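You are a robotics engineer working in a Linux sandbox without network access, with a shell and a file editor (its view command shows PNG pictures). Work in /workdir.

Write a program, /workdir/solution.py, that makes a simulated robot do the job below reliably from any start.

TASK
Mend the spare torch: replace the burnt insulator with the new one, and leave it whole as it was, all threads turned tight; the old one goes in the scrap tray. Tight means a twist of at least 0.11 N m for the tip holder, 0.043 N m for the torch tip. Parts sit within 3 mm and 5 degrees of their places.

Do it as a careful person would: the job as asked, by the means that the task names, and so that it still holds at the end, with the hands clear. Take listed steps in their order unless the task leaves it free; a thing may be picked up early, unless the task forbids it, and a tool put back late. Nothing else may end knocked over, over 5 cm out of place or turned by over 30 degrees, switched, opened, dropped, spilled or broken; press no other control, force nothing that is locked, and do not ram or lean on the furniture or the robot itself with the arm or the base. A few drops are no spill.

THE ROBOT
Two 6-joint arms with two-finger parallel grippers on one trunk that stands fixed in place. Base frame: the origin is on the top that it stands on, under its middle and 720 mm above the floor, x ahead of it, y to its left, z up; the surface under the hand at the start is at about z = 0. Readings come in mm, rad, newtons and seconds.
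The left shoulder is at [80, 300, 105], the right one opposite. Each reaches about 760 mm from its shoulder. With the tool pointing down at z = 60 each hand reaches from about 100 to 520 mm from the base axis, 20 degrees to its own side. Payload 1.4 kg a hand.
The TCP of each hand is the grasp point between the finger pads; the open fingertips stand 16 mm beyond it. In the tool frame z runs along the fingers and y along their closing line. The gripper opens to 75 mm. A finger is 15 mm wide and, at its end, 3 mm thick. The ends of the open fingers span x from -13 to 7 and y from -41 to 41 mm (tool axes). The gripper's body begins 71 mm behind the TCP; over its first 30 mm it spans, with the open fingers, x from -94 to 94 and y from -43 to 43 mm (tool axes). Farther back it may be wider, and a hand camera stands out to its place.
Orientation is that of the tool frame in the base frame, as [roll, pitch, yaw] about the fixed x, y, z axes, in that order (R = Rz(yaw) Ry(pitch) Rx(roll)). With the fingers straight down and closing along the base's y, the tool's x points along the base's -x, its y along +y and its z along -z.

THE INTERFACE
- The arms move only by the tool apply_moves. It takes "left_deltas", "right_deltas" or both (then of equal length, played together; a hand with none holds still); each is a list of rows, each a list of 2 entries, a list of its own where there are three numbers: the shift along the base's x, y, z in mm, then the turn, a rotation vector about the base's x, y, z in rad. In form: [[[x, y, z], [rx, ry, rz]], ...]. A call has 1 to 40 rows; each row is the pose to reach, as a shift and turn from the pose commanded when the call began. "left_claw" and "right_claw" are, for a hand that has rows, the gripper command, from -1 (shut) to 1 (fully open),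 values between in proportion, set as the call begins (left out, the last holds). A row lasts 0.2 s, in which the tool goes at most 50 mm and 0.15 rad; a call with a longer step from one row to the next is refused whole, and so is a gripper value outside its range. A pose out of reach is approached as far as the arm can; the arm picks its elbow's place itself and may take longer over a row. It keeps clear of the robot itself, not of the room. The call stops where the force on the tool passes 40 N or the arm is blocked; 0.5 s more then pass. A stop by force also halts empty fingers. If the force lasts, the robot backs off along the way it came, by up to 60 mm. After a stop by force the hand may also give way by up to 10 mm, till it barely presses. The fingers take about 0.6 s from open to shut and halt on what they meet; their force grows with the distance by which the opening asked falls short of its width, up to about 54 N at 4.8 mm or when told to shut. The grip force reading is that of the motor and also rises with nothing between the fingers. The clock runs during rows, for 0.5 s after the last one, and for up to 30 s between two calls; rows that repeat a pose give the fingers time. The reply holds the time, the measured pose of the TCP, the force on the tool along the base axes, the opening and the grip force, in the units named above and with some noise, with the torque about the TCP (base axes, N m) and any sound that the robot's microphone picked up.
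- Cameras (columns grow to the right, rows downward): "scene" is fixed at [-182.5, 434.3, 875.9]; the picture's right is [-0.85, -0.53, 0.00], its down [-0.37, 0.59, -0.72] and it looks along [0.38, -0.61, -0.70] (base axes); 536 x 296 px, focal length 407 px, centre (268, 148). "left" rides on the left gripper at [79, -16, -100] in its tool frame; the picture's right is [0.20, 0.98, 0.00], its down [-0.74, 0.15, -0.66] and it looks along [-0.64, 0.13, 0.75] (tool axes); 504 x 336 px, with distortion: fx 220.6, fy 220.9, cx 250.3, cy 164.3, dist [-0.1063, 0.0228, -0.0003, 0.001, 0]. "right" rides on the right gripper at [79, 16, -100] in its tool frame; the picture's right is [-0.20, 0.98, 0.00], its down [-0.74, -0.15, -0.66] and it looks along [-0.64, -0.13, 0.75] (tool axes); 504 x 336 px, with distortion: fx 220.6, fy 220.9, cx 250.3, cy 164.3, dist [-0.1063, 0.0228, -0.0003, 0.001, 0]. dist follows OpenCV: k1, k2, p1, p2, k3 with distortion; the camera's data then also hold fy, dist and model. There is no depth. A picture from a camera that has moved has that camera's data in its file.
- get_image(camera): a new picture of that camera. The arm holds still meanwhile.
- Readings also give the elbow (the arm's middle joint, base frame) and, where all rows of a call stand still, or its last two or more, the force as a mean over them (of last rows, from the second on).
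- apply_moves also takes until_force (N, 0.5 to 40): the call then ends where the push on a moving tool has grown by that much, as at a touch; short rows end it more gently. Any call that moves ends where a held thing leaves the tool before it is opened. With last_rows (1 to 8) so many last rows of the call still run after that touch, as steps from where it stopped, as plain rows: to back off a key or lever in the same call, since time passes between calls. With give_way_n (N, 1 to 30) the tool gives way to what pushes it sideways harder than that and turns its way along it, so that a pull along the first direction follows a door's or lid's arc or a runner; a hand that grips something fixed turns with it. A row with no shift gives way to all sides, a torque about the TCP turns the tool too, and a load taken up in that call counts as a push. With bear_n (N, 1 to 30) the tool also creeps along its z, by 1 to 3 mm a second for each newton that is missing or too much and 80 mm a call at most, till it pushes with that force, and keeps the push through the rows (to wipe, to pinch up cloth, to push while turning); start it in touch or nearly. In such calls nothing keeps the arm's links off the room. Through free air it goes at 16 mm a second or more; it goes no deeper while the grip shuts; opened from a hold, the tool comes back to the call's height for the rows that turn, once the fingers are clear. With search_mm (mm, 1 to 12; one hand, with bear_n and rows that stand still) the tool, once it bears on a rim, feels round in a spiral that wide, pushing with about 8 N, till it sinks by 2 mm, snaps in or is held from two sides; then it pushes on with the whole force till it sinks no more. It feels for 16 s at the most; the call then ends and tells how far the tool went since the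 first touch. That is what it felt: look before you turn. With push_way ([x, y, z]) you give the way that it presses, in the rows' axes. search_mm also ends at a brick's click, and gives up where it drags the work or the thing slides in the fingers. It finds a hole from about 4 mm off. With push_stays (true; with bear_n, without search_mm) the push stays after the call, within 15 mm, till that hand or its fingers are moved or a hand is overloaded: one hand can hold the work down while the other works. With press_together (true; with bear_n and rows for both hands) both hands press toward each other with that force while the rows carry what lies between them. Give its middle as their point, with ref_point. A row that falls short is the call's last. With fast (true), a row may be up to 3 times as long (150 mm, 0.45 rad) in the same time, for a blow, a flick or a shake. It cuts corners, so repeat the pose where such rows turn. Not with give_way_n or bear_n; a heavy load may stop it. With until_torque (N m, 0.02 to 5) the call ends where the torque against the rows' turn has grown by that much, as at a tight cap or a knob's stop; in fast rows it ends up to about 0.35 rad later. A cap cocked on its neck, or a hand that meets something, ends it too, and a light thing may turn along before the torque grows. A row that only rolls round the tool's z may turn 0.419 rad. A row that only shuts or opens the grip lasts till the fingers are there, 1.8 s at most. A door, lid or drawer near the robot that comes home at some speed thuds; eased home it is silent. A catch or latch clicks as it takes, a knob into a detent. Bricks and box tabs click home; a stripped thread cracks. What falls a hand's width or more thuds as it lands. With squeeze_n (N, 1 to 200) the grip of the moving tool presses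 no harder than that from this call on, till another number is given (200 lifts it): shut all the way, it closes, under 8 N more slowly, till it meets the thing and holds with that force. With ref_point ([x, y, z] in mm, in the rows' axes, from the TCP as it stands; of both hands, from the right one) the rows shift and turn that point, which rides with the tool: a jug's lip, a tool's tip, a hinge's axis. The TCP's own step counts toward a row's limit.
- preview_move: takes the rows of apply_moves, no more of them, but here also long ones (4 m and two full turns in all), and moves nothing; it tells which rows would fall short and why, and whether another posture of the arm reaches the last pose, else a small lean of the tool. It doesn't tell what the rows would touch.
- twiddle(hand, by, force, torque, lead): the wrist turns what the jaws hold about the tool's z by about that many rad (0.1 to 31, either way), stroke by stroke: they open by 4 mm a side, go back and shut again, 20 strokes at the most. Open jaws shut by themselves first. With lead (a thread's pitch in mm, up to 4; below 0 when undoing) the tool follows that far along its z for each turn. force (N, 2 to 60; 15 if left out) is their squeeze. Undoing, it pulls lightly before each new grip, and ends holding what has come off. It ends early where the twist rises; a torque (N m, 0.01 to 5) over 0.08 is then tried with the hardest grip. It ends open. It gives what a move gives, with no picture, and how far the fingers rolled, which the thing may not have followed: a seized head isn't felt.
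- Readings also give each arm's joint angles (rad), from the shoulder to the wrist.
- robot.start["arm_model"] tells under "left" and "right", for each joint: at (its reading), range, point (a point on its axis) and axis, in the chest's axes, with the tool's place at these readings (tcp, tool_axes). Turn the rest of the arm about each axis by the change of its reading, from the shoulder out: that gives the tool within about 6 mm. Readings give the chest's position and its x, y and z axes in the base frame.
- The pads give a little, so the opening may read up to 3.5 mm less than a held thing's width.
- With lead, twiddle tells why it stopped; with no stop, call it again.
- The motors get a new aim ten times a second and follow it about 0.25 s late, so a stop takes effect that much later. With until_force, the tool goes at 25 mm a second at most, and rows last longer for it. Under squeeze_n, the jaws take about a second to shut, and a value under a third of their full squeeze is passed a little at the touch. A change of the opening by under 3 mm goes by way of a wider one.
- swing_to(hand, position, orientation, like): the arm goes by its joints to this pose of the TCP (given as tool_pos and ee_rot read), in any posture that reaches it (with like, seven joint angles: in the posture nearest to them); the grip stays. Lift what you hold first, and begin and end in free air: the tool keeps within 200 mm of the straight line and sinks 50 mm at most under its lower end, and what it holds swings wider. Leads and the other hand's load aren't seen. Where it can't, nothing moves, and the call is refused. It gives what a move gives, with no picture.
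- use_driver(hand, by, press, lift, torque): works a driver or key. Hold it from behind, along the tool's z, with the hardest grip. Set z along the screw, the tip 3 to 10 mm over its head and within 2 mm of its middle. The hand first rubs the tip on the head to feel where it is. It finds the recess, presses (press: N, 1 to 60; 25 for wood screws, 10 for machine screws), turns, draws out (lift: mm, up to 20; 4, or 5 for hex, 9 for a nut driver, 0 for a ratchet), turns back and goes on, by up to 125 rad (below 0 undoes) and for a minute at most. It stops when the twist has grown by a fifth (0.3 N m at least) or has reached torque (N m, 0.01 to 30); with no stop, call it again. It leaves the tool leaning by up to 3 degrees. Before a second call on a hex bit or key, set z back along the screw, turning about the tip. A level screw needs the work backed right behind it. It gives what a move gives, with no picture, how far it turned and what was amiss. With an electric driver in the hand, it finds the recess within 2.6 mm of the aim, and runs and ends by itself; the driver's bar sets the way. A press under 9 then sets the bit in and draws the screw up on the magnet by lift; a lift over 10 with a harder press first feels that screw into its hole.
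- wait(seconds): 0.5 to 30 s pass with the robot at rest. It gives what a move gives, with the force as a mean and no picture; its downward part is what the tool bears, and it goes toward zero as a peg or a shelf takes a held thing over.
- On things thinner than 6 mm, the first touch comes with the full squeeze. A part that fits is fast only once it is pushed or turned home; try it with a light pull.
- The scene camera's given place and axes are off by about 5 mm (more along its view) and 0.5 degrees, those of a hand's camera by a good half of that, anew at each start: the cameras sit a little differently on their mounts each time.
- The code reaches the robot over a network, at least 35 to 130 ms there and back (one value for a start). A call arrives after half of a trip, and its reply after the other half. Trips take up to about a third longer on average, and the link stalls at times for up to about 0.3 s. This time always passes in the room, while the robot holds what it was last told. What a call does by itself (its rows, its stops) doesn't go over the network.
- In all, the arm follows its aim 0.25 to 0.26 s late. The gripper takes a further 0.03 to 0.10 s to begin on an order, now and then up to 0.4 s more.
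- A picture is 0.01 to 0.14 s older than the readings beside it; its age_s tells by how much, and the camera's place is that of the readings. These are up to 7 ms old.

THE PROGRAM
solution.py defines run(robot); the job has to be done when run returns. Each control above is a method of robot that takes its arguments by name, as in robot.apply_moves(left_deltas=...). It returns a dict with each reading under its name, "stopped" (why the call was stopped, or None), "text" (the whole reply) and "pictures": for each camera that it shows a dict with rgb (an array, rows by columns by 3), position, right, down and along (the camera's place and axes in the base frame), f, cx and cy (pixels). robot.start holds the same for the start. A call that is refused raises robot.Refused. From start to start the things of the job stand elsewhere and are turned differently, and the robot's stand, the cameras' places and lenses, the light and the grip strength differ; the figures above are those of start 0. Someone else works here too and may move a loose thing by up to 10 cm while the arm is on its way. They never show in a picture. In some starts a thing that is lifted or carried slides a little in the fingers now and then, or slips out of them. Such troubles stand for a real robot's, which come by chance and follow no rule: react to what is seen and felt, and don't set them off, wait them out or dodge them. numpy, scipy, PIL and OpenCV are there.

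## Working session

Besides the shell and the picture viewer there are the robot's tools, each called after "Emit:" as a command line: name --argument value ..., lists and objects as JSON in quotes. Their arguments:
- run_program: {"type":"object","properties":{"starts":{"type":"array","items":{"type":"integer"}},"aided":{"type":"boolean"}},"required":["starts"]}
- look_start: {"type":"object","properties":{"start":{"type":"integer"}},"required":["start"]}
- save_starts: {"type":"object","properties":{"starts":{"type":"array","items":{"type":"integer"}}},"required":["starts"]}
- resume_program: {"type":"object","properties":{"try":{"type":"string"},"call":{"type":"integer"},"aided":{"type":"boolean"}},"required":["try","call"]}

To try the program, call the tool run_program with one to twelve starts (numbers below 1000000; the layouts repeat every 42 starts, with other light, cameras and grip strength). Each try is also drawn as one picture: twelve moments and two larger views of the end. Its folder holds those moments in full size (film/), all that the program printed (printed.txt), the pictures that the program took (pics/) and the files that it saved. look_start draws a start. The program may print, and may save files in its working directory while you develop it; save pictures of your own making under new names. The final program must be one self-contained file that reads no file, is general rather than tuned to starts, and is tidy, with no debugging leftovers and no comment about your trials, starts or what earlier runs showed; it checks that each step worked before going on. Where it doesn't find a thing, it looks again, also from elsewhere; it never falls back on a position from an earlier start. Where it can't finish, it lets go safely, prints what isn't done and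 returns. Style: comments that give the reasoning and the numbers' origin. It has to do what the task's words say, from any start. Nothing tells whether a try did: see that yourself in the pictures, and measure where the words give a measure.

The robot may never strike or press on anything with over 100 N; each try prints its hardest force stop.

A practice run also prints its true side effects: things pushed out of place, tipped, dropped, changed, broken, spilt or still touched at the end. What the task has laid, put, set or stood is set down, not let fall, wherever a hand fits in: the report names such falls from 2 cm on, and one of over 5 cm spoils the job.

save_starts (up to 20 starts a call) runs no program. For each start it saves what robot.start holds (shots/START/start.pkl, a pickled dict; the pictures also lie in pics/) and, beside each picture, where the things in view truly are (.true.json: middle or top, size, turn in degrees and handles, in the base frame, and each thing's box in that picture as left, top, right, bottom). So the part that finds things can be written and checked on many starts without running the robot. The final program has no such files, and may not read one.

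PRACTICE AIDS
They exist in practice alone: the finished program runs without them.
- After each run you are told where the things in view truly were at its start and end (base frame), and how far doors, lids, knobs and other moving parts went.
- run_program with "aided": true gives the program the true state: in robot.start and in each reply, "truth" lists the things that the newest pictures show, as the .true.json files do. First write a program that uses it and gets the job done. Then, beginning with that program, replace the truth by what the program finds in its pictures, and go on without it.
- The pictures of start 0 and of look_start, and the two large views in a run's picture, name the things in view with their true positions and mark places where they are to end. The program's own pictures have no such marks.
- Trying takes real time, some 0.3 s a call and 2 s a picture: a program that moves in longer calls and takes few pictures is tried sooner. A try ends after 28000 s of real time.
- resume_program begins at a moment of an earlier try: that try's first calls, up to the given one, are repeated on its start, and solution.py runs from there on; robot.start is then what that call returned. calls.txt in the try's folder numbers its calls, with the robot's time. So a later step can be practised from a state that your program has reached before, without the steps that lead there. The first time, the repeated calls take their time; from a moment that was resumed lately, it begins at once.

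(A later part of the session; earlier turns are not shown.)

```bash
cd /workdir && sed -n 440,850p src/f_job.py; cat src/z_dev.py
```

```text
        for end in ends[::-1]:
            outward = (end[:3, 3] - hand.shoulder) * [1, 1, 0]
            corners.insert(1, pose(-outward * max(1 - radius / norm(outward), 0)) @ end)
        corners = [hand.joints_near(corner) for corner in corners]
        path = corners[:1]
        for first, last in zip(corners, corners[1:]):
            count = int(np.ceil(np.abs(last - first).max() / 0.06))
            path += [first + (last - first) * (i + 1) / count for i in range(count)]
        return path

    def travel(self, target):
        """Go up, across and down to a pose, as low and as directly as there is room for."""
        hand = self.hand
        here, points = hand.pose, gripper_points(hand.opening)
        if hand.part:
            points = np.vstack([points, carry(hand.hold, hand.part.corners[::4])])
        # Keep over the tallest loose part everywhere, since someone may have moved it.
        room = Room(np.maximum(self.bench.relief(hand), self.nozzle.height))
        best = -np.inf, None, None
        heights = np.r_[0, np.arange(min(here[2, 3], target[2, 3]) + 10, 235, 15)]
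        for radius, height in product((np.inf, 400, 340, 280, 220, 160), heights):
            ends = [raised(end, max(height - end[2, 3], 0)) for end in (here, target)]
            try:
                across = self.crossing(ends, radius)
            except Trouble:
                continue
            # After a mishap the hand may start nearer to something than it ever would go.
            clear = [room.clearance(carry(hand.pose_at(joints), points)) for joints in across]
            rest = np.trim_zeros(clear, 'f')
            score = min(rest) - 3 * (len(clear) - len(rest)) if rest and min(rest) else -np.inf
            if score > best[0]:
                best = score, ends, across
            if score >= 9:
                break
        score, ends, across = best
        if score < -15:
            raise Trouble(f'the {hand.side} hand has no free way to {target[:3, 3].round()}')
        note('travel', target[:3, 3] - self.bench.torch[:3, 3], 'clear', score, 'at', ends[0][2, 3], ends[1][2, 3], len(across))  #DEV
        up = hand.line(here, ends[0], 20) + across[:1] * 2
        hand.follow(up + across + across[-1:] * 2 + hand.line(ends[1], target, 20))

    def hover(self, part, low):
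        """The pose over a grip at which the fingertips are above all that stands there."""
        floor = STEM_TOP if self.bench.on_torch(part.place) else 30
        return raised(low, max(carry(part.place, part.corners)[:, 2].max(), floor) + 28 - low[2, 3])

    def line_up(self, part, yaw, hold):
        """Bring the open fingers round a part, looking again until they are right."""
        hand = self.hand
        for _ in range(6):
            hand.go(tool_for(part.place, yaw, hold))
            view = self.observe()
            if not self.bench.on_torch(part.place) and not self.locate(view, part, part.place, 6):
                break
            error = gap(hand.pose, tool_for(part.place, yaw, hold))
            note('  off by', error * [1, 1, 1, 57, 57, 57])  #DEV
            if norm(error[:2]) < 2 and abs(error[2]) < 1.5 and norm(error[3:5]) < 0.02:
                return view
        raise Trouble(f'the fingers could not be set round the {part.name}')

    def reach_round(self, part, yaw, hold):
        """Go over a part, make sure that it is still there, and lower the open fingers round it."""
        hand, planned = self.hand, part.place
        hand.open_to(part.width + SPARE_OPENING)
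        self.travel(self.hover(part, tool_for(planned, yaw, hold)))
        view = self.observe()
        if not self.bench.on_torch(planned):
            if not self.locate(view, part, planned, 15):
                part.place, part.last_at = None, planned[:3, 3]
                self.spot(view, part)
            if part.place is None or norm(gap(planned, part.place)[:2]) > 10:
                raise Trouble(f'the {part.name} is not where it was')
        hand.go(self.hover(part, tool_for(part.place, yaw, hold)), within=3, tries=1)
        return self.line_up(part, yaw, hold)

    def pinch(self, part, yaw):
        """Shut the fingers on a part.  Returns its pose in the tool frame."""
        hand = self.hand
        hand.shut(part.squeeze)
        hand.relax()
        note('  shut', hand.opening, hand.reply[hand.side + '_grasp_force'])  #DEV
        if not hand.grips(part):
            raise Trouble(f'the fingers did not get hold of the {part.name}')
        # The pads centre the part between them.
        hold = inv(hand.pose) @ pose(part.place[:3, 3]) @ spin(yaw)
        lean = np.arctan2(-hold[0, 2], -hold[2, 2])
        return pose(hold[:3, 3] * [1, 0, 1], pointing_down(0, lean).T)

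    def lift(self, part, hold):
        """Raise a pinched part clear of where it stood."""
        hand = self.hand
        clear = part.place[2, 3] + self.rise(part, part.place) + 4
        hand.part, hand.hold, hand.first_hold, part.place = part, hold, hold, None
        hand.follow(hand.line(hand.pose, raised(hand.pose, clear - self.foot()[2]), 5))
        self.check_hold(self.observe())

    def foot(self):
        """Where the foot of the held part is."""
        return (self.hand.pose @ self.hand.hold)[:3, 3]

    def get_ready(self, hand):
        """Change to a hand, and have it learn from the torch where it truly is."""
        self.use(hand)
        if not hand.sightings and not any(self.sweep(lookouts) for lookouts in self.SWEEPS):
            raise Trouble(f'the {hand.side} camera does not show the torch')

    def visit_torch(self):
        """Only from nearby does the torch tell the hand's height well enough for the bench."""
        hand, bench = self.hand, self.bench
        bearing = hand.bearing(bench.torch[:3, 3])
        for short in 120, 40:
            place = bench.seat(STEM_TOP + 40)[:3, 3] - turn(bearing * UP) @ [short, 0, 0]
            self.travel(pose(place, pointing_down(bearing)))
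            self.observe()

    def take(self, part, plan):
        note('TAKE', part.name)  #DEV
        self.get_ready(plan.hand)
        if self.hand.nearest_sighting > 290 and not self.bench.on_torch(part.place):
            self.visit_torch()
        self.reach_round(part, plan.yaw, plan.hold)
        self.lift(part, self.pinch(part, plan.yaw))

    def fetch(self, part, hands, goals=(), leans=LEANS):
        """Take a part, held so that it can be put at the goals; if need be by way of a better spot."""
        plan = self.plan(part, hands, goals, leans)
        relay = not plan and goals and self.plan(part, self.hands)
        if relay:
            self.take(part, relay)
            self.park([self.nearest_hand(goal) for goal in goals])
            plan = self.plan(part, hands, goals, leans)
        if not plan:
            raise Trouble(f'neither hand has a way to move the {part.name}')
        self.take(part, plan)

    def bring(self, place, yaw=None):
        """Carry the held part to just over a place.  Returns the hand's yaw and a picture there."""
        hand, part = self.hand, self.hand.part
        if yaw is None:
            yaws = self.yaws(hand, part, hand.hold, place, self.room(hand, part, place))
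            if not yaws:
                raise Trouble(f'the {hand.side} hand has no way to put the {part.name} down')
            yaw = max(yaws)[1]
        self.travel(tool_for(raised(place, self.rise(part, place) + 8), yaw, hand.hold))
        view = self.observe()
        self.check_hold(view)
        return yaw, view

    def lower(self, place, yaw):
        """Aim the held part 5 mm below a place: the touch is certain, and the arm presses 4 N.

        Returns the height that its foot got to.
        """
        hand = self.hand
        hand.follow(hand.line(hand.pose, tool_for(raised(place, -5), yaw, hand.hold), 2.5),
                    free=False)
        note('  lowered', self.foot() - place[:3, 3], hand.reply[hand.side + '_contact_force'], hand.reply[hand.side + '_moment'])  #DEV
        return self.foot()[2] + SAG

    def let_go(self, part):
        """Open the fingers and raise them over the part."""
        hand = self.hand
        hand.relax()
        hand.part = None
        hand.open_to(part.width + SPARE_OPENING)
        hand.go(self.hover(part, hand.pose), tries=1)

    def set_down(self, place, yaw=None):
        """Stand the held part at a place; with a yaw, it has been brought there already."""
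        hand, part = self.hand, self.hand.part
        note('SET DOWN', part.name)  #DEV
        if yaw is None:
            yaw, _ = self.bring(place)
        if self.lower(place, yaw) > place[2, 3] + 7:
            self.bench.block(place[:3, 3])
            raise Trouble(f'something is in the way of setting the {part.name} down')
        part.place = pose(self.foot() + SAG * UP)       # away from the torch, touch knows best
        self.let_go(part)
        if not self.locate(self.observe(), part, part.place, 6):
            part.place, part.last_at = None, place[:3, 3]
            raise Trouble(f'the {part.name} does not stand where it was set down')

    def centre(self, height, yaw):
        """Hold the part over the torch's axis, looking again until it is within 1.5 mm of it."""
        hand, place = self.hand, self.bench.seat(height)
        for _ in range(4):
            hand.go(tool_for(place, yaw, hand.hold), within=1.2, tries=2)
            self.check_hold(self.observe())
            note('  off by', gap(hand.pose, tool_for(place, yaw, hand.hold)) * [1, 1, 1, 57, 57, 57])  #DEV
            if norm(self.foot()[:2] - place[:2, 3]) < 1.5:
                break

    def rock(self, place, yaw, tilt):
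        """Roll the held part twice round its foot, like a settling coin, bearing on it lightly.

        The parts fit to 0.3 mm, finer than the arm can aim.  Tilted, a part dips over the edge that
        it rests on, and that edge draws it to the middle.
        """
        hand, rows = self.hand, np.arange(1, 25)
        tilts = tilt * np.minimum(np.minimum(rows, 24 - rows) / 3, 1)
        upright = spin(yaw) @ inv(hand.hold)
        hand.follow([hand.joints_near(pose(place[:3, 3], turn(tilt * turn(angle * UP)[:, 0])) @ upright)
                     for tilt, angle in zip(tilts, rows * np.pi / 6)], free=False)

    def pass_rim(self, rim, seat, yaw):
        """Get the held part's foot past an edge of the torch."""
        hand, bench, inside = self.hand, self.bench, max(rim - 8, seat)
        for attempt in range(8):
            if attempt % 2:
                self.rock(bench.seat(rim - 6), yaw, hand.part.rims[rim])
            else:
                self.centre(rim + 4, yaw)
            if self.lower(bench.seat(max(rim - 5, seat)), yaw) < (rim + inside) / 2:
                return
        raise Trouble(f'the {hand.part.name} does not go onto the torch')

    def put_on(self, seat, yaw=None):
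        """Slip the held part over the torch and lower it to a height.  Returns the height reached."""
        part, place = self.hand.part, self.bench.seat(seat)
        note('PUT ON', part.name)  #DEV
        yaw, _ = self.bring(place, yaw)
        top = seat + self.rise(part, place)
        if top > max(part.rims) + 5:
            self.centre(top, yaw)
        for rim in part.rims:
            self.pass_rim(rim, seat, yaw)
        return self.lower(place, yaw)

    def arc(self, angle, climb=0.0, step=0.11):
        """Joint angles that turn the hand about the torch's axis."""
        axis, here, count = self.bench.seat(0), self.hand.pose, int(abs(angle) / step) + 1
        return [self.hand.joints_near(raised(axis @ spin(angle * i / count) @ inv(axis) @ here,
                                             climb * i / count)) for i in range(1, count + 1)]

    def wind_back(self, part, yaw):
        """Let go of a part on the torch, turn the hand to a yaw and line it up there."""
        hand = self.hand
        hand.relax()
        hand.open_to(part.width + SPARE_OPENING)
        bearing = hand.bearing(self.bench.torch[:3, 3])
        hand.follow(self.arc(yaw - bearing - wrapped(yaw_of(hand.pose) - bearing)))
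        return self.line_up(part, yaw, holding(part, 0))

    def unscrew(self):
        """Turn the tip holder stroke by stroke, until a light pull takes it off its stud."""
        hand, part = self.hand, self.holder
        first, last = self.stroke(part)
        lead = PITCH * (last - first) / (2 * np.pi)
        view = self.reach_round(part, first, holding(part, 0))
        for _ in range(int(2 * (THREAD_START - part.seat) / lead)):
            part.place = self.bench.seat(self.height_on_torch(view, part))
            hold, before = self.pinch(part, first), hand.pose[2, 3]
            # Aiming 2 mm high pulls with 2 N as it turns; the 6 mm after that are the test.
            path = self.arc(last - first, lead + 2)
            end = hand.pose_at(path[-1])
            hand.follow(path + hand.line(end, raised(end, 6), 3), free=False)
            note('  turned', hand.opening, hand.reply[hand.side + '_moment'], hand.reply[hand.side + '_contact_force'], 'rose', hand.pose[2, 3] - before)  #DEV
            if hand.pose[2, 3] - before > lead + 4.5:
                return self.lift(part, hold)
            view = self.wind_back(part, first)
        raise Trouble('the tip holder does not come off')

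    def twist(self, part, angle, torque, step):
        """Turn a pinched part clockwise, bearing on it lightly.  Returns whether it took the torque."""
        hand = self.hand
        path = self.arc(-angle, -PITCH * angle / (2 * np.pi) - 3, step)
        before = hand.pose  #DEV
        stopped = hand.follow(path, free=False, until_torque=torque)
        note('  twisted', gap(before, hand.pose) * [1, 1, 1, 57, 57, 57], hand.opening, hand.reply[hand.side + '_moment'], hand.reply[hand.side + '_contact_force'], stopped)  #DEV
        return stopped is not None

    # The steps.  Each can be begun again after a mishap.

    def lay_aside(self, part):
        hand = self.nearest_hand(self.bench.torch)
        if part.place is None:
            self.find(part)
        if self.bench.on_torch(part.place):
            self.get_ready(hand)
            if part is self.holder:
                self.unscrew()
            else:
                self.fetch(part, [hand])
            self.park()

    def scrap(self):
        bench = self.bench
        if bench.tray is None:
            self.find_tray()
        if self.burnt.place is None:
            self.find(self.burnt)
        self.fetch(self.burnt, self.hands, [raised(bench.tray, TRAY_FLOOR)])
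        planned = bench.tray
        yaw, view = self.bring(raised(planned, TRAY_FLOOR))
        if not self.spot_tray(view):
            bench.tray = None
        if bench.tray is None or norm(gap(planned, bench.tray)[:2]) > 12:
            raise Trouble('the scrap tray is not where it was')
        self.set_down(raised(planned, TRAY_FLOOR), yaw)

    def fit_ring(self, part):
        if part.place is None:
            self.find(part)
        self.fetch(part, self.hands, [self.bench.seat(part.seat)])
        if self.put_on(part.seat) > part.seat + 4:
            raise Trouble(f'the {part.name} does not go down to its seat')
        part.place = self.bench.seat(part.seat)
        self.let_go(part)
        self.height_on_torch(self.observe(), part)

    def fit_holder(self):
        part, bench = self.holder, self.bench
        if part.place is None:
            self.find(part)
        self.fetch(part, [self.nearest_hand(bench.torch)], [bench.seat(THREAD_START)], leans=[0])
        first, last = self.stroke(part)
        self.put_on(THREAD_START, last)
        part.place, self.hand.part = bench.seat(THREAD_START), None
        self.hand.relax()
        for _ in range(int(2 * (THREAD_START - part.seat) / PITCH * 2 * np.pi / (last - first))):
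            stopped = self.twist(part, last - first, 0.25, 0.11)
            part.place = bench.seat(self.height_on_torch(self.wind_back(part, last), part))
            self.pinch(part, last)
            if stopped and part.place[2, 3] < part.seat + 1 and self.twist(part, 0.5, 0.25, 0.03):
                part.place = bench.seat(part.seat)
                return self.let_go(part)
        raise Trouble('the tip holder does not turn tight')

    def try_tip(self):
        part = self.tip
        part.place = self.bench.seat(part.seat)
        first, last = self.stroke(part)
        yaw = (first + last) / 2 + np.pi / 6
        self.reach_round(part, yaw, holding(part, 0))
        for _ in range(12):
            self.pinch(part, yaw)
            if self.twist(part, np.pi / 3, 0.1, 0.03):
                return self.let_go(part)
            self.wind_back(part, yaw)
        raise Trouble('the torch tip does not turn tight')

    def fit_nozzle(self):
        part, bench = self.nozzle, self.bench
        if part.place is None:
            self.find(part)
        self.fetch(part, [self.nearest_hand(bench.torch)], [bench.seat(part.seat)])
        hand = self.hand
        self.put_on(part.seat)
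        for force in 14, 5, 5:
            hand.press(force)
            note('  pressed', self.foot() - bench.torch[:3, 3], hand.reply[hand.side + '_contact_force'], hand.reply[hand.side + '_moment'])  #DEV
            if 'snap' in hand.reply['text']:
                break
        else:
            raise Trouble('the nozzle does not snap on')
        part.place = bench.seat(part.seat)
        self.let_go(part)
        self.height_on_torch(self.observe(), part)

    def steps(self):
        return [('finding the things', self.survey),
                ('taking the nozzle off', lambda: self.lay_aside(self.nozzle)),
                ('taking the tip holder off', lambda: self.lay_aside(self.holder)),
                ('taking the gas diffuser off', lambda: self.lay_aside(self.diffuser)),
                ('scrapping the burnt insulator', self.scrap),
                ('fitting the new insulator', lambda: self.fit_ring(self.new)),
                ('fitting the gas diffuser', lambda: self.fit_ring(self.diffuser)),
                ('screwing the tip holder tight', self.fit_holder),
                ('making sure that the tip is tight', self.try_tip),
                ('fitting the nozzle', self.fit_nozzle),
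                ('clearing the hands', self.stow)]

    def recover(self):
        """After a mishap: get the hand empty and up."""
        hand, part = self.hand, self.hand.part
        if part and not hand.grips(part):
            part.last_at, hand.part = self.foot(), None
        hand.relax()
        if not hand.part:
            hand.open_to(45)
        hand.go(raised(hand.pose, max(130 + 40 * self.bench.on_torch(hand.pose) - hand.pose[2, 3], 0)), tries=1)
        self.observe()  #DEV
        if hand.part:
            self.park()
        self.draw_in()
        self.sweep(self.SWEEPS[0])


def run(robot):
    job = Job(robot)
    steps = job.steps()
    first = resume(job)  #DEV
    for index, (name, step) in enumerate(steps):
        if index < first: continue  #DEV
        checkpoint(job, index, name)  #DEV
        for attempt in range(3):
            try:
                if attempt:
                    job.recover()
                step()
                break
            except Trouble as trouble:
                print(f'Trouble in {name}: {trouble}.')
        else:
            print('Not done:', ', '.join(name for name, _ in steps[index:]))
            return
    print('The torch is mended.')


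# ---- development harness
import pickle, traceback, os, json, copy, time
np.set_printoptions(linewidth=200, precision=2, suppress=True)
DEV = None
_print = print
def print(*a, **k):
    if DEV is not None and getattr(DEV, '_r', None):
        with open('notes.txt', 'a') as f: _print(*a, file=f)
        if not str(a[0]).startswith(('Trouble', 'Not done', 'The torch', 'Traceback')) and 'heard: thud' not in str(a) and 'SLID' not in str(a): return
    _print(*a, **k)
def note(*a):
    print(f'[{len(DEV.log):4d}]', *[f'{x:.2f}' if isinstance(x, (float, np.floating)) else (np.array(x) if isinstance(x, tuple) else x) for x in a], flush=True)
def extra(r):
    return [l for l in r['text'].split('\n') if not l.startswith(('left_', 'right_', 'chest', 'clock', 'truth')) and 'allow a turn' not in l]
def pack(r):
    r = dict(r)
    if r.get('pictures'):
        r['pictures'] = {k: {**p, 'rgb': cv2.imencode('.png', np.asarray(p['rgb']))[1]} for k, p in r['pictures'].items()}
    return r
def unpack(r):
    r = dict(r)
    if r.get('pictures'):
        r['pictures'] = {k: {**p, 'rgb': cv2.imdecode(p['rgb'], 1)} for k, p in r['pictures'].items()}
    return r
class EndOfLog(BaseException): pass
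def checkpoint(job, index, name):
    note('STEP', index, name, 'cpu', time.process_time())
    parts = list(job.bench.parts)
    hands = [{k: (parts.index(v) if isinstance(v, Part) else v) for k, v in h.__dict__.items() if k not in ('robot', 'chain', 'reply')} for h in job.hands]
    DEV.states[index] = copy.deepcopy(dict(call=len(DEV.log), hands=hands, hand=job.hands.index(job.hand), parts=[{k: getattr(p, k) for k in ('place', 'last_at')} for p in parts],
        bench={k: v for k, v in job.bench.__dict__.items() if k not in ('parts', 'cells')}))
def resume(job):
    if DEV.step is None: return 0
    s = copy.deepcopy(DEV.states[DEV.step])
    for h, d in zip(job.hands, s['hands']):
        h.__dict__.update(d); h.__dict__.pop('lag', 0); h.part = None if h.part is None else job.bench.parts[h.part]
    job.hand = job.hands[s['hand']]
    for p, d in zip(job.bench.parts, s['parts']): p.__dict__.update(d)
    job.bench.__dict__.update(s['bench'])
    return DEV.step
class Dev:
    """replay = (folder, step, calls): state from that step's checkpoint, logged replies up to that call, then the robot"""
    def __init__(s, robot, replay=None):
        s._r = robot; s.log = []; s.old = []; s.states = {}; s.step = None
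        s.Refused = robot.Refused if robot else type('Refused', (Exception,), {})
        if replay:
            start, old, s.states = pickle.load(open(f'/workdir/{replay[0]}/log.pkl', 'rb'))
            s.step = replay[1]; first = s.states[s.step]['call']
            s.start, s.old, s.log = unpack(start), old[:max(replay[2], first)], old[:first]
        else: s.start = robot.start
    def __getattr__(s, n):
        def g(**k):
            if len(s.log) < len(s.old):
                name, _, r = s.old[len(s.log)]
                if name != n: raise EndOfLog(f'replay differs at {len(s.log)}: {name} / {n}')
                r = unpack(r)
            elif s._r is None: raise EndOfLog('end of log')
            else: r = getattr(s._r, n)(**k)
            s.log.append((n, k, pack(r)))
            if n == 'get_image' and r.get('truth'):
                print('         truth', '; '.join(f"{t['name']} {t['centre']}" + (f" tilt {t['tilt']}" if t.get('tilt') else '') for t in r['truth'] if 'centre' in t and t['name'] not in ('leaflet',)))
            if 'heard' in r.get('text', ''): print(f'[{len(s.log):4d}]', [l for l in extra(r) if 'heard' in l])
            return r
        return g
_run = run
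def run(robot, replay=None):
    global DEV
    DEV = Dev(robot, replay or REPLAY)
    try: _run(DEV)
    except EndOfLog as e: print(e)
    except Exception: print(traceback.format_exc())
    finally:
        if robot: pickle.dump((pack(DEV.start), DEV.log, DEV.states), open('log.pkl', 'wb'))
```

```bash
cd /workdir && cat my/t1.py my/rp.py my/plansim.py build.py my/ed.py my/pr.sh; ls runs | tail -20; ls exp
```

```text
import sys; sys.path.insert(0,'/workdir/my')
from rp import *
import time
devsol.note=lambda *a:None
R={}; ims=[]
for run in sys.argv[1:]:
  for job,v,s,T in states(run):
    b=job.bench
    if job.hand.part or v.tool[2,3]<125 or s['call']%3==0 and run!='027_start48': continue
    for p in b.parts:
        if b.on_torch(p.place) or p.name not in T or T[p.name][0][2]>50: continue
        keep=p.place; p.place=None; t=time.time(); f=job.spot(v,p); p.place=keep
        if f.pose is None or f.count<15: R.setdefault((p.name,'none'),[]).append((0,0,0,time.time()-t)); continue
        e=norm(carry(f.pose,p.height/2*UP if p is not job.holder else 11*UP)-b.torch[:3,3]-T[p.name][0])
        ok=e<15 and lying(f.pose)==(T[p.name][1]>45)
        R.setdefault((p.name,'right' if ok else 'pose' if e<30 else 'WRONG'),[]).append((f.share,f.count,e,time.time()-t))
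        if not ok and f.share>.55 and len(ims)<12:
            uv=v.project(f.pose[:3,3]).astype(int); x,y=np.clip(uv-[50,50],0,[500,300]); v.drawn=[]; job.match(v,p,[f.pose],1)
            ims.append(shot(v,(x,y,x+100,y+100),3,f'{p.name[:8]} {f.share:.2f} {f.count} {run[-2:]}/{s["call"]}'))
for k in sorted(R):
    a=np.array(R[k]); print(k,len(a),'share',np.percentile(a[:,0],[0,10,50,90,100]).round(2),'count',np.percentile(a[:,1],[0,50]),'err',np.percentile(a[:,2],[50,90]).round(1),'t',a[:,3].mean().round(2))
if ims: tile(ims,4,f'/workdir/my/m{sys.argv[1][-2:]}.png')
"""offline replay: from rp import *; job=replay('runs/014_start5',22)"""
import sys,io,contextlib; sys.path.insert(0,'/workdir/my')
import devsol
from devsol import *
VIEWS={}
def replay(folder,step=0,n=10**6,quiet=True):
    jobs=[]; init=Job.__init__; look=Hand.look
    def i2(s,r): init(s,r); jobs.append(s)
    def l2(s):
        v=look(s); VIEWS[len(devsol.DEV.log)]=v
        for k in sorted(VIEWS)[:-40]: del VIEWS[k]
        return v
    Job.__init__=i2; Hand.look=l2; VIEWS.clear()
    with contextlib.redirect_stdout(io.StringIO()) if quiet else contextlib.nullcontext(): devsol.run(None,(folder,step,n))
    Job.__init__=init; Hand.look=look
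    return jobs[0]
def relief(job,pts=None):
    im=cv2.applyColorMap(np.clip(np.sqrt(job.bench.relief(job.hand))*13,0,255).astype(np.uint8),cv2.COLORMAP_TURBO)
    if pts is not None:
        c=np.rint((pts[:,:2]-Bench.CORNER)/Bench.CELL).astype(int); im[np.clip(c[:,0],0,239),np.clip(c[:,1],0,379)]=255
    return im[::-1,::-1].repeat(2,0).repeat(2,1)
def shot(v,box=None,sc=4,label='',which=None,gain=1.0):
    im=np.clip(v.image*gain,0,255).astype(np.uint8)[...,::-1]
    D=v.drawn if which is None else [v.drawn[i] for i in which]
    if box is None: box=(190,60,400,260)
    x0,y0,x1,y1=box; im=cv2.resize(im[y0:y1,x0:x1],None,fx=sc,fy=sc,interpolation=cv2.INTER_CUBIC)
    for uv,met in D:
        for p,m in zip(uv,met):
            q=((p-[x0,y0]+.5)*sc).astype(int); cv2.circle(im,(int(q[0]),int(q[1])),1 if sc>3 else 0,(0,255,0) if m else (0,0,255),-1)
    im=im[::-1,::-1].copy(); cv2.putText(im,str(label),(4,16),0,.55,(0,255,255)); return im
def tile(ims,cols,out='/workdir/my/m.png'):
    h=max(i.shape[0] for i in ims); w=max(i.shape[1] for i in ims)
    ims=[cv2.copyMakeBorder(np.ascontiguousarray(i),0,h-i.shape[0],0,w-i.shape[1],0) for i in ims]
    while len(ims)%cols: ims.append(ims[0]*0)
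    cv2.imwrite(out,np.vstack([np.hstack(ims[i:i+cols]) for i in range(0,len(ims),cols)]))
def states(run):
    """yields (job, view, state, truth in the job's frame)"""
    start,log,_=pickle.load(open(f'/workdir/runs/{run}/log.pkl','rb'))
    class R: pass
    R.start=unpack(start); job=Job(R)
    class D: log=[]
    devsol.DEV=D
    t0=[t for t in start.get('truth',[]) if t['name']=='torch nozzle']
    for s in pickle.load(open(f'/workdir/runs/{run}/views.pkl','rb')):
        r=unpack(log[s['call']-1][2]); job.hand=h=job.hands[s['side']=='left']; b=job.bench
        v=View(r['pictures'][s['side']],s['tool'],s['mount'],s['opening']); v.anchored=s['anchored']
        b.torch,b.tray=s['torch'],s['tray']; h.part=None; h.hold=s['hold']; h.first_hold=s['first_hold']; h.opening=s['opening']
        for p in b.parts:
            p.place=s['places'][p.name]
            if p.name==s['held']: h.part=p
        T={t['name'].replace('torch nozzle','nozzle'):(np.array(t['centre'])-[*t0[0]['centre'][:2],0],t.get('tilt',0)) for t in r.get('truth',[]) if 'centre' in t} if t0 else {}
        yield job,v,s,T
if __name__=='__main__':
    replay(sys.argv[1],int(sys.argv[2]),int(sys.argv[3]) if len(sys.argv)>3 else 10**6,quiet=False)
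"""kinematic dry run with stubbed vision: plansim.py [-m] starts..."""
import sys,io,contextlib,json,glob,pickle,time; sys.path.insert(0,'/workdir/my')
import devsol
from devsol import *
class D: log=[]; states={}; step=None
devsol.DEV=D
devsol.checkpoint=lambda *a: note('STEP',*a[1:])
def truth(s):
    T={}
    for f in glob.glob(f'/workdir/shots/{s}/pics/*.true.json'):
        d=json.load(open(f))
        for t in (d if isinstance(d,list) else d.get('things',d)): T[t['name']]=t
    return T
W={}
def P(t,z=0): return pose([*t['centre'][:2],z])@spin(np.radians(t['yaw']))
def dense(b):
    b=b[::max(1,len(b)//16)]; t=np.linspace(0,1,25)[:,None,None,None]; return (b[:,None]*t+b[None]*(1-t)).reshape(-1,3)
class FV(View):
    def __init__(s,hand,job):
        s.tool,s.mount,s.opening,s.focus=hand.pose,hand.mount,hand.opening,220.; s.anchored=True
        s.valid=np.zeros((400,600),bool); s.valid[20:380,25:575]=True
        B=[W['leaf'],carry(W['tray'],TRAY[0][0]),W['block'],*[lathe(t) for t in TRUNK],*[carry(W['torch'],c) for c,_ in TORCH_BASE],carry(W['torch'],STEM)]
        B+=[carry(W[p.name],p.corners) for p in job.bench.parts if W.get(p.name) is not None]
        B+=[lathe((45,0),(45,200))+h.shoulder for h in job.hands if h is not hand]+[box(100,35,0,3)+h.shoulder for h in job.hands]
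        cam=inv(s.camera); B=[b for b in B if (carry(cam,b)[:,2]>5).any()]
        B=[dense(b) if (carry(cam,b)[:,2]<=5).any() else b for b in B]; B=[b[carry(cam,b)[:,2]>5] for b in B]; B=[b for b in B if len(b)]
        s.bench=s.open_sight(B+job.hidden(s)); s.B=B
        yy,xx=np.mgrid[:400:4,:600:4]; g=s.on_level(np.c_[xx.ravel(),yy.ravel()].astype(float),0)
        s.bench&=((g[:,0]>-130)&(g[:,0]<650)&(abs(g[:,1])<620)).reshape(100,150).repeat(4,0).repeat(4,1)
    def sees(s,p,but):
        if carry(inv(s.camera),p)[2]<20: return False
        uv=s.project(p)
        if not(35<uv[0]<565 and 30<uv[1]<370): return False
        B=[b for b in s.B if norm(b.mean(0)[:2]-p[:2])>but and norm(b.mean(0)-s.camera[:3,3])<norm(p-s.camera[:3,3])+30]
        return bool(s.sample(s.open_sight(B+s.fingers()),uv))
def observe(job,carve=True):
    h,b=job.hand,job.bench; v=FV(h,job)
    if v.sees(W['torch'][:3,3],70):
        if b.torch is None:
            b.torch=W['torch']
            for p in job.nozzle,job.holder,job.diffuser,job.burnt: p.place=b.seat(p.seat)
        h.sighted(h.pose,norm(v.camera[:3,3]-b.torch[:3,3]))
    if carve: b.carve(v)
    return v
def spot_tray(job,v):
    if v.sees(W['tray'][:3,3],10):
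        job.bench.tray=W['tray']; job.bench.forget(carry(W['tray'],TRAY[0][0])); return True
    return False
def locate(job,v,part,near,reach,least=0):
    if W[part.name] is not None and norm(W[part.name][:2,3]-near[:2,3])<reach+2:
        part.place=W[part.name]; job.bench.forget(carry(part.place,part.corners)); return True
    return False
def spot(job,v,part):
    return v.sees(W[part.name][:3,3]+6*UP,5) and locate(job,v,part,W[part.name],1)
def follow(h,path,free=True,**o):
    for j in path:
        pts=carry(h.pose_at(j),gripper_points(h.opening)); l=carry(inv(W['leafpose']),pts)
        if ((abs(l[:,0])<210)&(abs(l[:,1])<96)&(l[:,2]<265*(1-abs(l[:,1])/200))).any(): W['hit']=W.get('hit',0)+1
    h.joints=h.command=path[-1]; W['calls']+=1
    return 'torque' if 'until_torque' in o else None
def send(h,c,**o): W['calls']+=1; h.reply={**h.reply,'text':'snap'}
Hand.follow,Hand.send=follow,send
Hand.open_to=lambda h,o: setattr(h,'opening',o)
Hand.grips=lambda h,p: True
Job.observe,Job.spot_tray,Job.locate,Job.spot=observe,spot_tray,locate,spot
Job.check_hold=lambda *a: None
Job.calibrate_camera=lambda j: True
Job.height_on_torch=lambda j,v,p: p.seat
_lift,_let,_pinch,_lower=Job.lift,Job.let_go,Job.pinch,Job.lower
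def lift(j,p,hold):
    W[p.name]=None; W['used'].append(f"{p.name.split()[0]}:{j.hand.side[0]}{np.arctan2(hold[0,2],-hold[2,2]):.1f}"); _lift(j,p,hold)
def let(j,p): W[p.name]=p.place; _let(j,p)
def pinch(j,p,y): j.hand.opening=p.width; return _pinch(j,p,y)
def lower(j,place,yaw): _lower(j,place,yaw); j.hand.follow([j.hand.joints_near(tool_for(raised(place,-SAG),yaw,j.hand.hold))]); return place[2,3]
Job.lift,Job.let_go,Job.pinch,Job.lower=lift,let,pinch,lower
def sim(s,quiet=True,new=None,tray=None):
    T=truth(s); W.clear(); W.update(calls=0,used=[])
    t=T['torch nozzle']; W['torch']=pose([*t['centre'][:2],0]); W['tray']=P(T['scrap tray'])
    W['new insulator']=P(T['new insulator']) if 'new insulator' in T else pose(W['torch'][:3,3]+[-20,110,0])
    if new is not None: W['new insulator']=pose([*new,0])
    if tray is not None: W['tray']=pose([*tray,0])
    W['leafpose']=P(T['leaflet']); W['leaf']=carry(W['leafpose'],np.vstack([box(210,96,0,0),box(210,5,265,265)]))
    W['block']=box(20,20,0,15)+W['torch'][:3,3]+[0,-140,0]
    for n,z in (('nozzle',50),('tip holder',92),('gas diffuser',74),('burnt insulator',62)): W[n]=raised(W['torch'],z)
    class R: start=pickle.load(open(f'/workdir/shots/{s}/start.pkl','rb')); Refused=KeyError
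    out=io.StringIO(); t0=time.time()
    with contextlib.redirect_stdout(out):
        try: devsol._run(R)
        except Exception: print('Trouble CRASH',traceback.format_exc())
    L=out.getvalue().splitlines()
    if not quiet: print('\n'.join(l for l in L if '  go ' not in l))
    clear=[float(l.split('clear')[1].split()[0]) for l in L if 'travel' in l and 'clear' in l]
    print(s,L[-1][:60],'|',' '.join(W['used']),'| calls',W['calls'],'hit',W.get('hit',0),'minclear',min(clear,default=0),'strokes',[l.split()[3] for l in L if '] stroke' in l],'scores',[l.split(',')[1].replace('np.float64','').strip(' ()') for l in L if '] plan' in l and ',' in l],f'{time.time()-t0:.0f}s',flush=True)
    for l in L:
        if 'Trouble' in l: print('    ',l)
if __name__=='__main__':
    A=[a for a in sys.argv[1:] if a!='-v']
    for s in A: sim(int(s),'-v' not in sys.argv)
import sys,glob,re,pickle,os
# build.py final [out] | dev [run folder, step [, calls]] | off
mode=sys.argv[1]
src=''.join(open(f).read() for f in sorted(glob.glob('/workdir/src/[a-y]_*.py')))
if mode=='final':
    src=''.join(l for l in src.splitlines(True) if not l.rstrip().endswith('#DEV'))
    out=sys.argv[2] if len(sys.argv)>2 else '/workdir/solution.py'
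else:
    replay=None
    if len(sys.argv)>3:
        replay=(sys.argv[2],int(sys.argv[3]),int(sys.argv[4]) if len(sys.argv)>4 else 0)
        print('resume at call',max(replay[2],pickle.load(open(replay[0]+'/log.pkl','rb'))[2][replay[1]]['call']))
    src+=open('/workdir/src/z_dev.py').read()+'REPLAY = %r\n'%(replay,)
    if os.environ.get('EXP'): src+=open(os.environ['EXP']).read()
    open('/workdir/my/devsol.py','w').write(src)
    out='/workdir/solution.py' if mode=='dev' else None
if out: open(out,'w').write(src)
compile(src,'s','exec'); print(len(src.splitlines()),'lines')
def sub(f,a,b,n=1):
    f='/workdir/src/'+{'a':'a_head','b':'b_things','c':'c_view','d':'d_hand','e':'e_bench','f':'f_job','z':'z_dev'}.get(f,f)+'.py'
    s=open(f).read(); assert s.count(a)>=1,(f,a); assert n==0 or s.count(a)==1,('many',a); open(f,'w').write(s.replace(a,b))
def between(f,a,b,new):
    f='/workdir/src/'+{'a':'a_head','b':'b_things','c':'c_view','d':'d_hand','e':'e_bench','f':'f_job','z':'z_dev'}.get(f,f)+'.py'
    s=open(f).read(); assert s.count(a)==1,a; i=s.index(a); j=s.index(b,i+1) if b else len(s); open(f,'w').write(s[:i]+new+s[j:])
#!/bin/bash
f=runs/$1/notes.txt; [ -f $f ] || f=runs/$1/printed.txt
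grep -vE "^ +truth|  seen|  go |plate\?" $f | sed 's/np.float64//g' | cut -c1-${2:-200}
017_start5
018_start5
019_start5
020_start0
020_start5
020_start9
021_start5
022_start5
023_start5
024_start5
025_start5
026_start1
026_start16
026_start39
026_start9
027_start43
027_start48
027_start49
027_start50
027_start64
base.py
e1.py
e2.py
e3.py
e4.py
e5.py
```

```bash
cd /workdir && grep -n "def locate" -A48 src_bak1/f_job.py; ls runs/027_start48 runs/027_start48/film; grep -n "STEP\|Trouble\|STOPPED\|thud" runs/027_start48/notes.txt runs/027_start48/printed.txt | head -30
```

```text
127:    def locate(self, view, part, near, reach, least=0.4):
128-        """Look for a part standing within reach of a place, and note where it is."""
129-        hidden = self.hidden(view) + self.bench.bodies(but=part)
130-        rough = view.search(part.shape, [near], grid(1.5, reach, reach), hidden)
131-        fit = view.fit(part.shape, rough, rough, [3, 3, 0, 0, 0, 0], hidden, (3, 2, 1.5, 1.5))
132-        note('  locate', part.name, fit.pose[:3, 3] - self.bench.torch[:3, 3], fit.share, fit.count)  #DEV
133-        if fit.share < least or fit.count < 15 or not self.stands_alone(view, part, fit.pose):
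134-            return False
135-        part.place = fit.pose
136-        self.bench.forget(carry(part.place, part.corners))
137-        return True
138-
139-    def spot(self, view, part):
140-        """Look for a part anywhere in a picture."""
141-        if part is self.new:
142-            return any(self.locate(view, part, pose(middle), 12, 0.55)
143-                       for middle in view.patches(RED, 8, 100, 1800))
144-        return False
145-
146-    def lookout(self, bearing, roll=0.0):
147-        """Hold the hand high and close to its shoulder, its camera looking out over the bench.
148-
149-        Angles count toward the other arm.  So near the shoulder the hand is clear of everything.
150-        """
151-        hand = self.hand
152-        bearing, roll = hand.inward * bearing, hand.inward * roll
153-        place = hand.shoulder + turn(bearing * UP) @ [150, 0, 190]
154-        hand.follow([hand.joints_near(pose(place, pointing_down(bearing + roll)))])
155-
156-    def draw_in(self):
157-        """Bring the hand back to its shoulder, over whatever is in the way."""
158-        hand = self.hand
159-        bearing = np.clip(hand.bearing(hand.pose[:3, 3]), -1.2, 1.2)
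160-        if hand.sightings:
161-            self.travel(pose(hand.shoulder + turn(bearing * UP) @ [150, 0, 160],
162-                             pointing_down(bearing)))
163-        self.lookout(hand.inward * bearing)
164-
165-    def stow(self):
166-        self.draw_in()
167-        self.lookout(-0.6)
168-
169-    def sweep(self, lookouts):
170-        """Pictures of the bench.  They are placed last, when the arm's errors are best known."""
171-        hand, views = self.hand, []
172-        for bearing, roll in lookouts:
173-            self.lookout(bearing, roll)
174-            views.append((self.observe(carve=False), hand.joints))
175-        if not hand.sightings:
runs/027_start48:
calls.txt
film
film.png
log.pkl
pics
printed.txt
solution.py
views.pkl

runs/027_start48/film:
00_0s.png
01_23s.png
02_43s.png
03_69s.png
04_90s.png
05_121s.png
06_155s.png
07_198s.png
08_236s.png
09_298s.png
10_353s.png
11_425s.png
runs/027_start48/printed.txt:1:[   0] STEP 0 finding the things cpu 0.49
runs/027_start48/printed.txt:22:[  20] STEP 1 taking the nozzle off cpu 2.93
runs/027_start48/printed.txt:56:[  42] STEP 2 taking the tip holder off cpu 4.21
runs/027_start48/printed.txt:120:[ 103]   STOPPED ['stopped in row 16 (right hand): the held thing left the tool; the commanded pose is now the measured one']
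runs/027_start48/printed.txt:121:Trouble in taking the tip holder off: the right hand was stopped (stopped in row 16 (right hand): the held thing left the tool; the commanded pose is now the measured one).
runs/027_start48/printed.txt:205:Trouble in taking the tip holder off: the tip holder was not found.
runs/027_start48/printed.txt:280:Trouble in taking the tip holder off: the tip holder was not found.grep: runs/027_start48/notes.txt: No such file or directory
```

```bash
cd /workdir && sed -n 108,127p src_bak1/f_job.py && sed -n 112,135p runs/027_start48/printed.txt | cut -c1-330
```

```text
    def spot_tray(self, view):
        hidden = self.hidden(view) + self.bench.bodies()
        for middle in view.patches(YELLOW, 14, 2500, 40000):
            turns = [pose(middle) @ spin(yaw) for yaw in np.arange(0, np.pi, np.pi / 18)]
            rough = view.search(TRAY, turns, grid(4, 44, 44), hidden)
            fit = view.fit(TRAY, rough, rough, [6, 6, 2, 0, 0, .15], hidden, (6, 4, 3, 2.5, 2.5))
            note('tray?', fit.pose[:3, 3] - self.bench.torch[:3, 3], fit.share, fit.count)  #DEV
            if fit.share > 0.5 and fit.count > 50:
                self.bench.tray = level(fit.pose)
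                self.bench.forget(carry(self.bench.tray, TRAY[0][0]))
                return True
        return False

    def stands_alone(self, view, part, place):
        """Whether the bench or the tray shows round a part; the leaflet's pictures fail this."""
        points, normals, _ = view.outline(part.shape[:1], place)
        ground = view.bench | view.colours[YELLOW]
        return view.sample(ground, view.project(points) + 4 * normals).mean() > 0.3

    def locate(self, view, part, near, reach, least=0.4):
[  99]   shut 16.50 39.40
[ 100]   turned 16.50 [-0.02, -0.06, -0.02] [0.8, -0.1, -2.7] rose 7.57
         truth new insulator [319.0, 75.0, 6.0]; gas diffuser [215.0, -55.0, 83.0]; tip holder [214.0, -56.0, 122.0] tilt 2; torch tip [215.0, -56.0, 142.0] tilt 2; torch nozzle [315.0, -122.0, 44.0]; burnt insulator [215.0, -55.0, 68.0]; scrap tray [270.0, 185.0, 14.0]
[ 102]   seen [-0.75  0.33 -0.38 -0.19 -0.   -0.1 ] 0.99 346 at [ -0.87  -1.21 131.09]
[ 102]   held tip holder [ 0.64  0.23 -0.18] 0.74 91 | slid [ 8.82  2.7  13.63] 0.53 113 opening 16.50
[ 102] park tip holder [ 120. -102.] 15.00 1
[ 102] SET DOWN tip holder
[ 102] travel [-111.64  -34.12   59.08] clear 9 at 131.09 129.08 27
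[ 103]   STOPPED ['stopped in row 16 (right hand): the held thing left the tool; the commanded pose is now the measured one']
Trouble in taking the tip holder off: the right hand was stopped (stopped in row 16 (right hand): the held thing left the tool; the commanded pose is now the measured one).
         truth new insulator [319.0, 75.0, 6.0]; gas diffuser [215.0, -55.0, 83.0]; tip holder [160.0, -81.0, 9.0] tilt 90; torch tip [149.0, -97.0, 9.0] tilt 90; torch nozzle [315.0, -122.0, 44.0]; burnt insulator [215.0, -55.0, 68.0]; scrap tray [270.0, 185.0, 14.0]
[ 106]   seen [-0.11  0.31  0.64 -0.22  0.07  0.  ] 0.97 338 at [-36.93 -19.87 132.02]
[ 106] travel [ -91.24 -105.52  160.  ] clear 15 at 132.02 160.00 18
         truth new insulator [319.0, 75.0, 6.0]; torch nozzle [315.0, -122.0, 44.0]; scrap tray [270.0, 185.0, 14.0]
[ 110]   seen no plate 0.00 0
         truth new insulator [319.0, 75.0, 6.0]; gas diffuser [215.0, -55.0, 83.0]; tip holder [160.0, -81.0, 9.0] tilt 90; torch nozzle [315.0, -122.0, 44.0]; burnt insulator [215.0, -55.0, 68.0]; scrap tray [270.0, 185.0, 14.0]
[ 112]   seen [ 0.3  -1.7  -0.24  0.28  0.13 -0.37] 0.98 202 at [ -22.11 -225.17  189.75]
         truth new insulator [319.0, 75.0, 6.0]; gas diffuser [215.0, -55.0, 83.0]; tip holder [160.0, -81.0, 9.0] tilt 90; torch tip [149.0, -97.0, 9.0] tilt 90; torch nozzle [315.0, -122.0, 44.0]; burnt insulator [215.0, -55.0, 68.0]; scrap tray [270.0, 185.0, 14.0]
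[ 114]   seen no plate 0.90 105
         truth new insulator [319.0, 75.0, 6.0]; gas diffuser [215.0, -55.0, 83.0]; tip holder [160.0, -81.0, 9.0] tilt 90; torch tip [149.0, -97.0, 9.0] tilt 90; torch nozzle [315.0, -122.0, 44.0]; burnt insulator [215.0, -55.0, 68.0]; scrap tray [270.0, 185.0, 14.0]
[ 116]   seen [ 0.41  0.22 -0.16 -0.18 -0.12  0.11] 0.92 201 at [ -45.87 -146.01  189.36]
         truth new insulator [319.0, 75.0, 6.0]; gas diffuser [215.0, -55.0, 83.0]; tip holder [160.0, -81.0, 9.0] tilt 90; torch tip [149.0, -97.0, 9.0] tilt 90; torch nozzle [315.0, -122.0, 44.0]; burnt insulator [215.0, -55.0, 68.0]; scrap tray [270.0, 185.0, 14.0]
[ 118]   seen no plate 0.82 114
         truth new insulator [319.0, 75.0, 6.0]; gas diffuser [215.0, -55.0, 83.0]; tip holder [160.0, -81.0, 9.0] tilt 90; torch tip [149.0, -97.0, 9.0] tilt 90; torch nozzle [315.0, -122.0, 44.0]; burnt insulator [215.0, -55.0, 68.0]; scrap tray [270.0, 185.0, 14.0]
```

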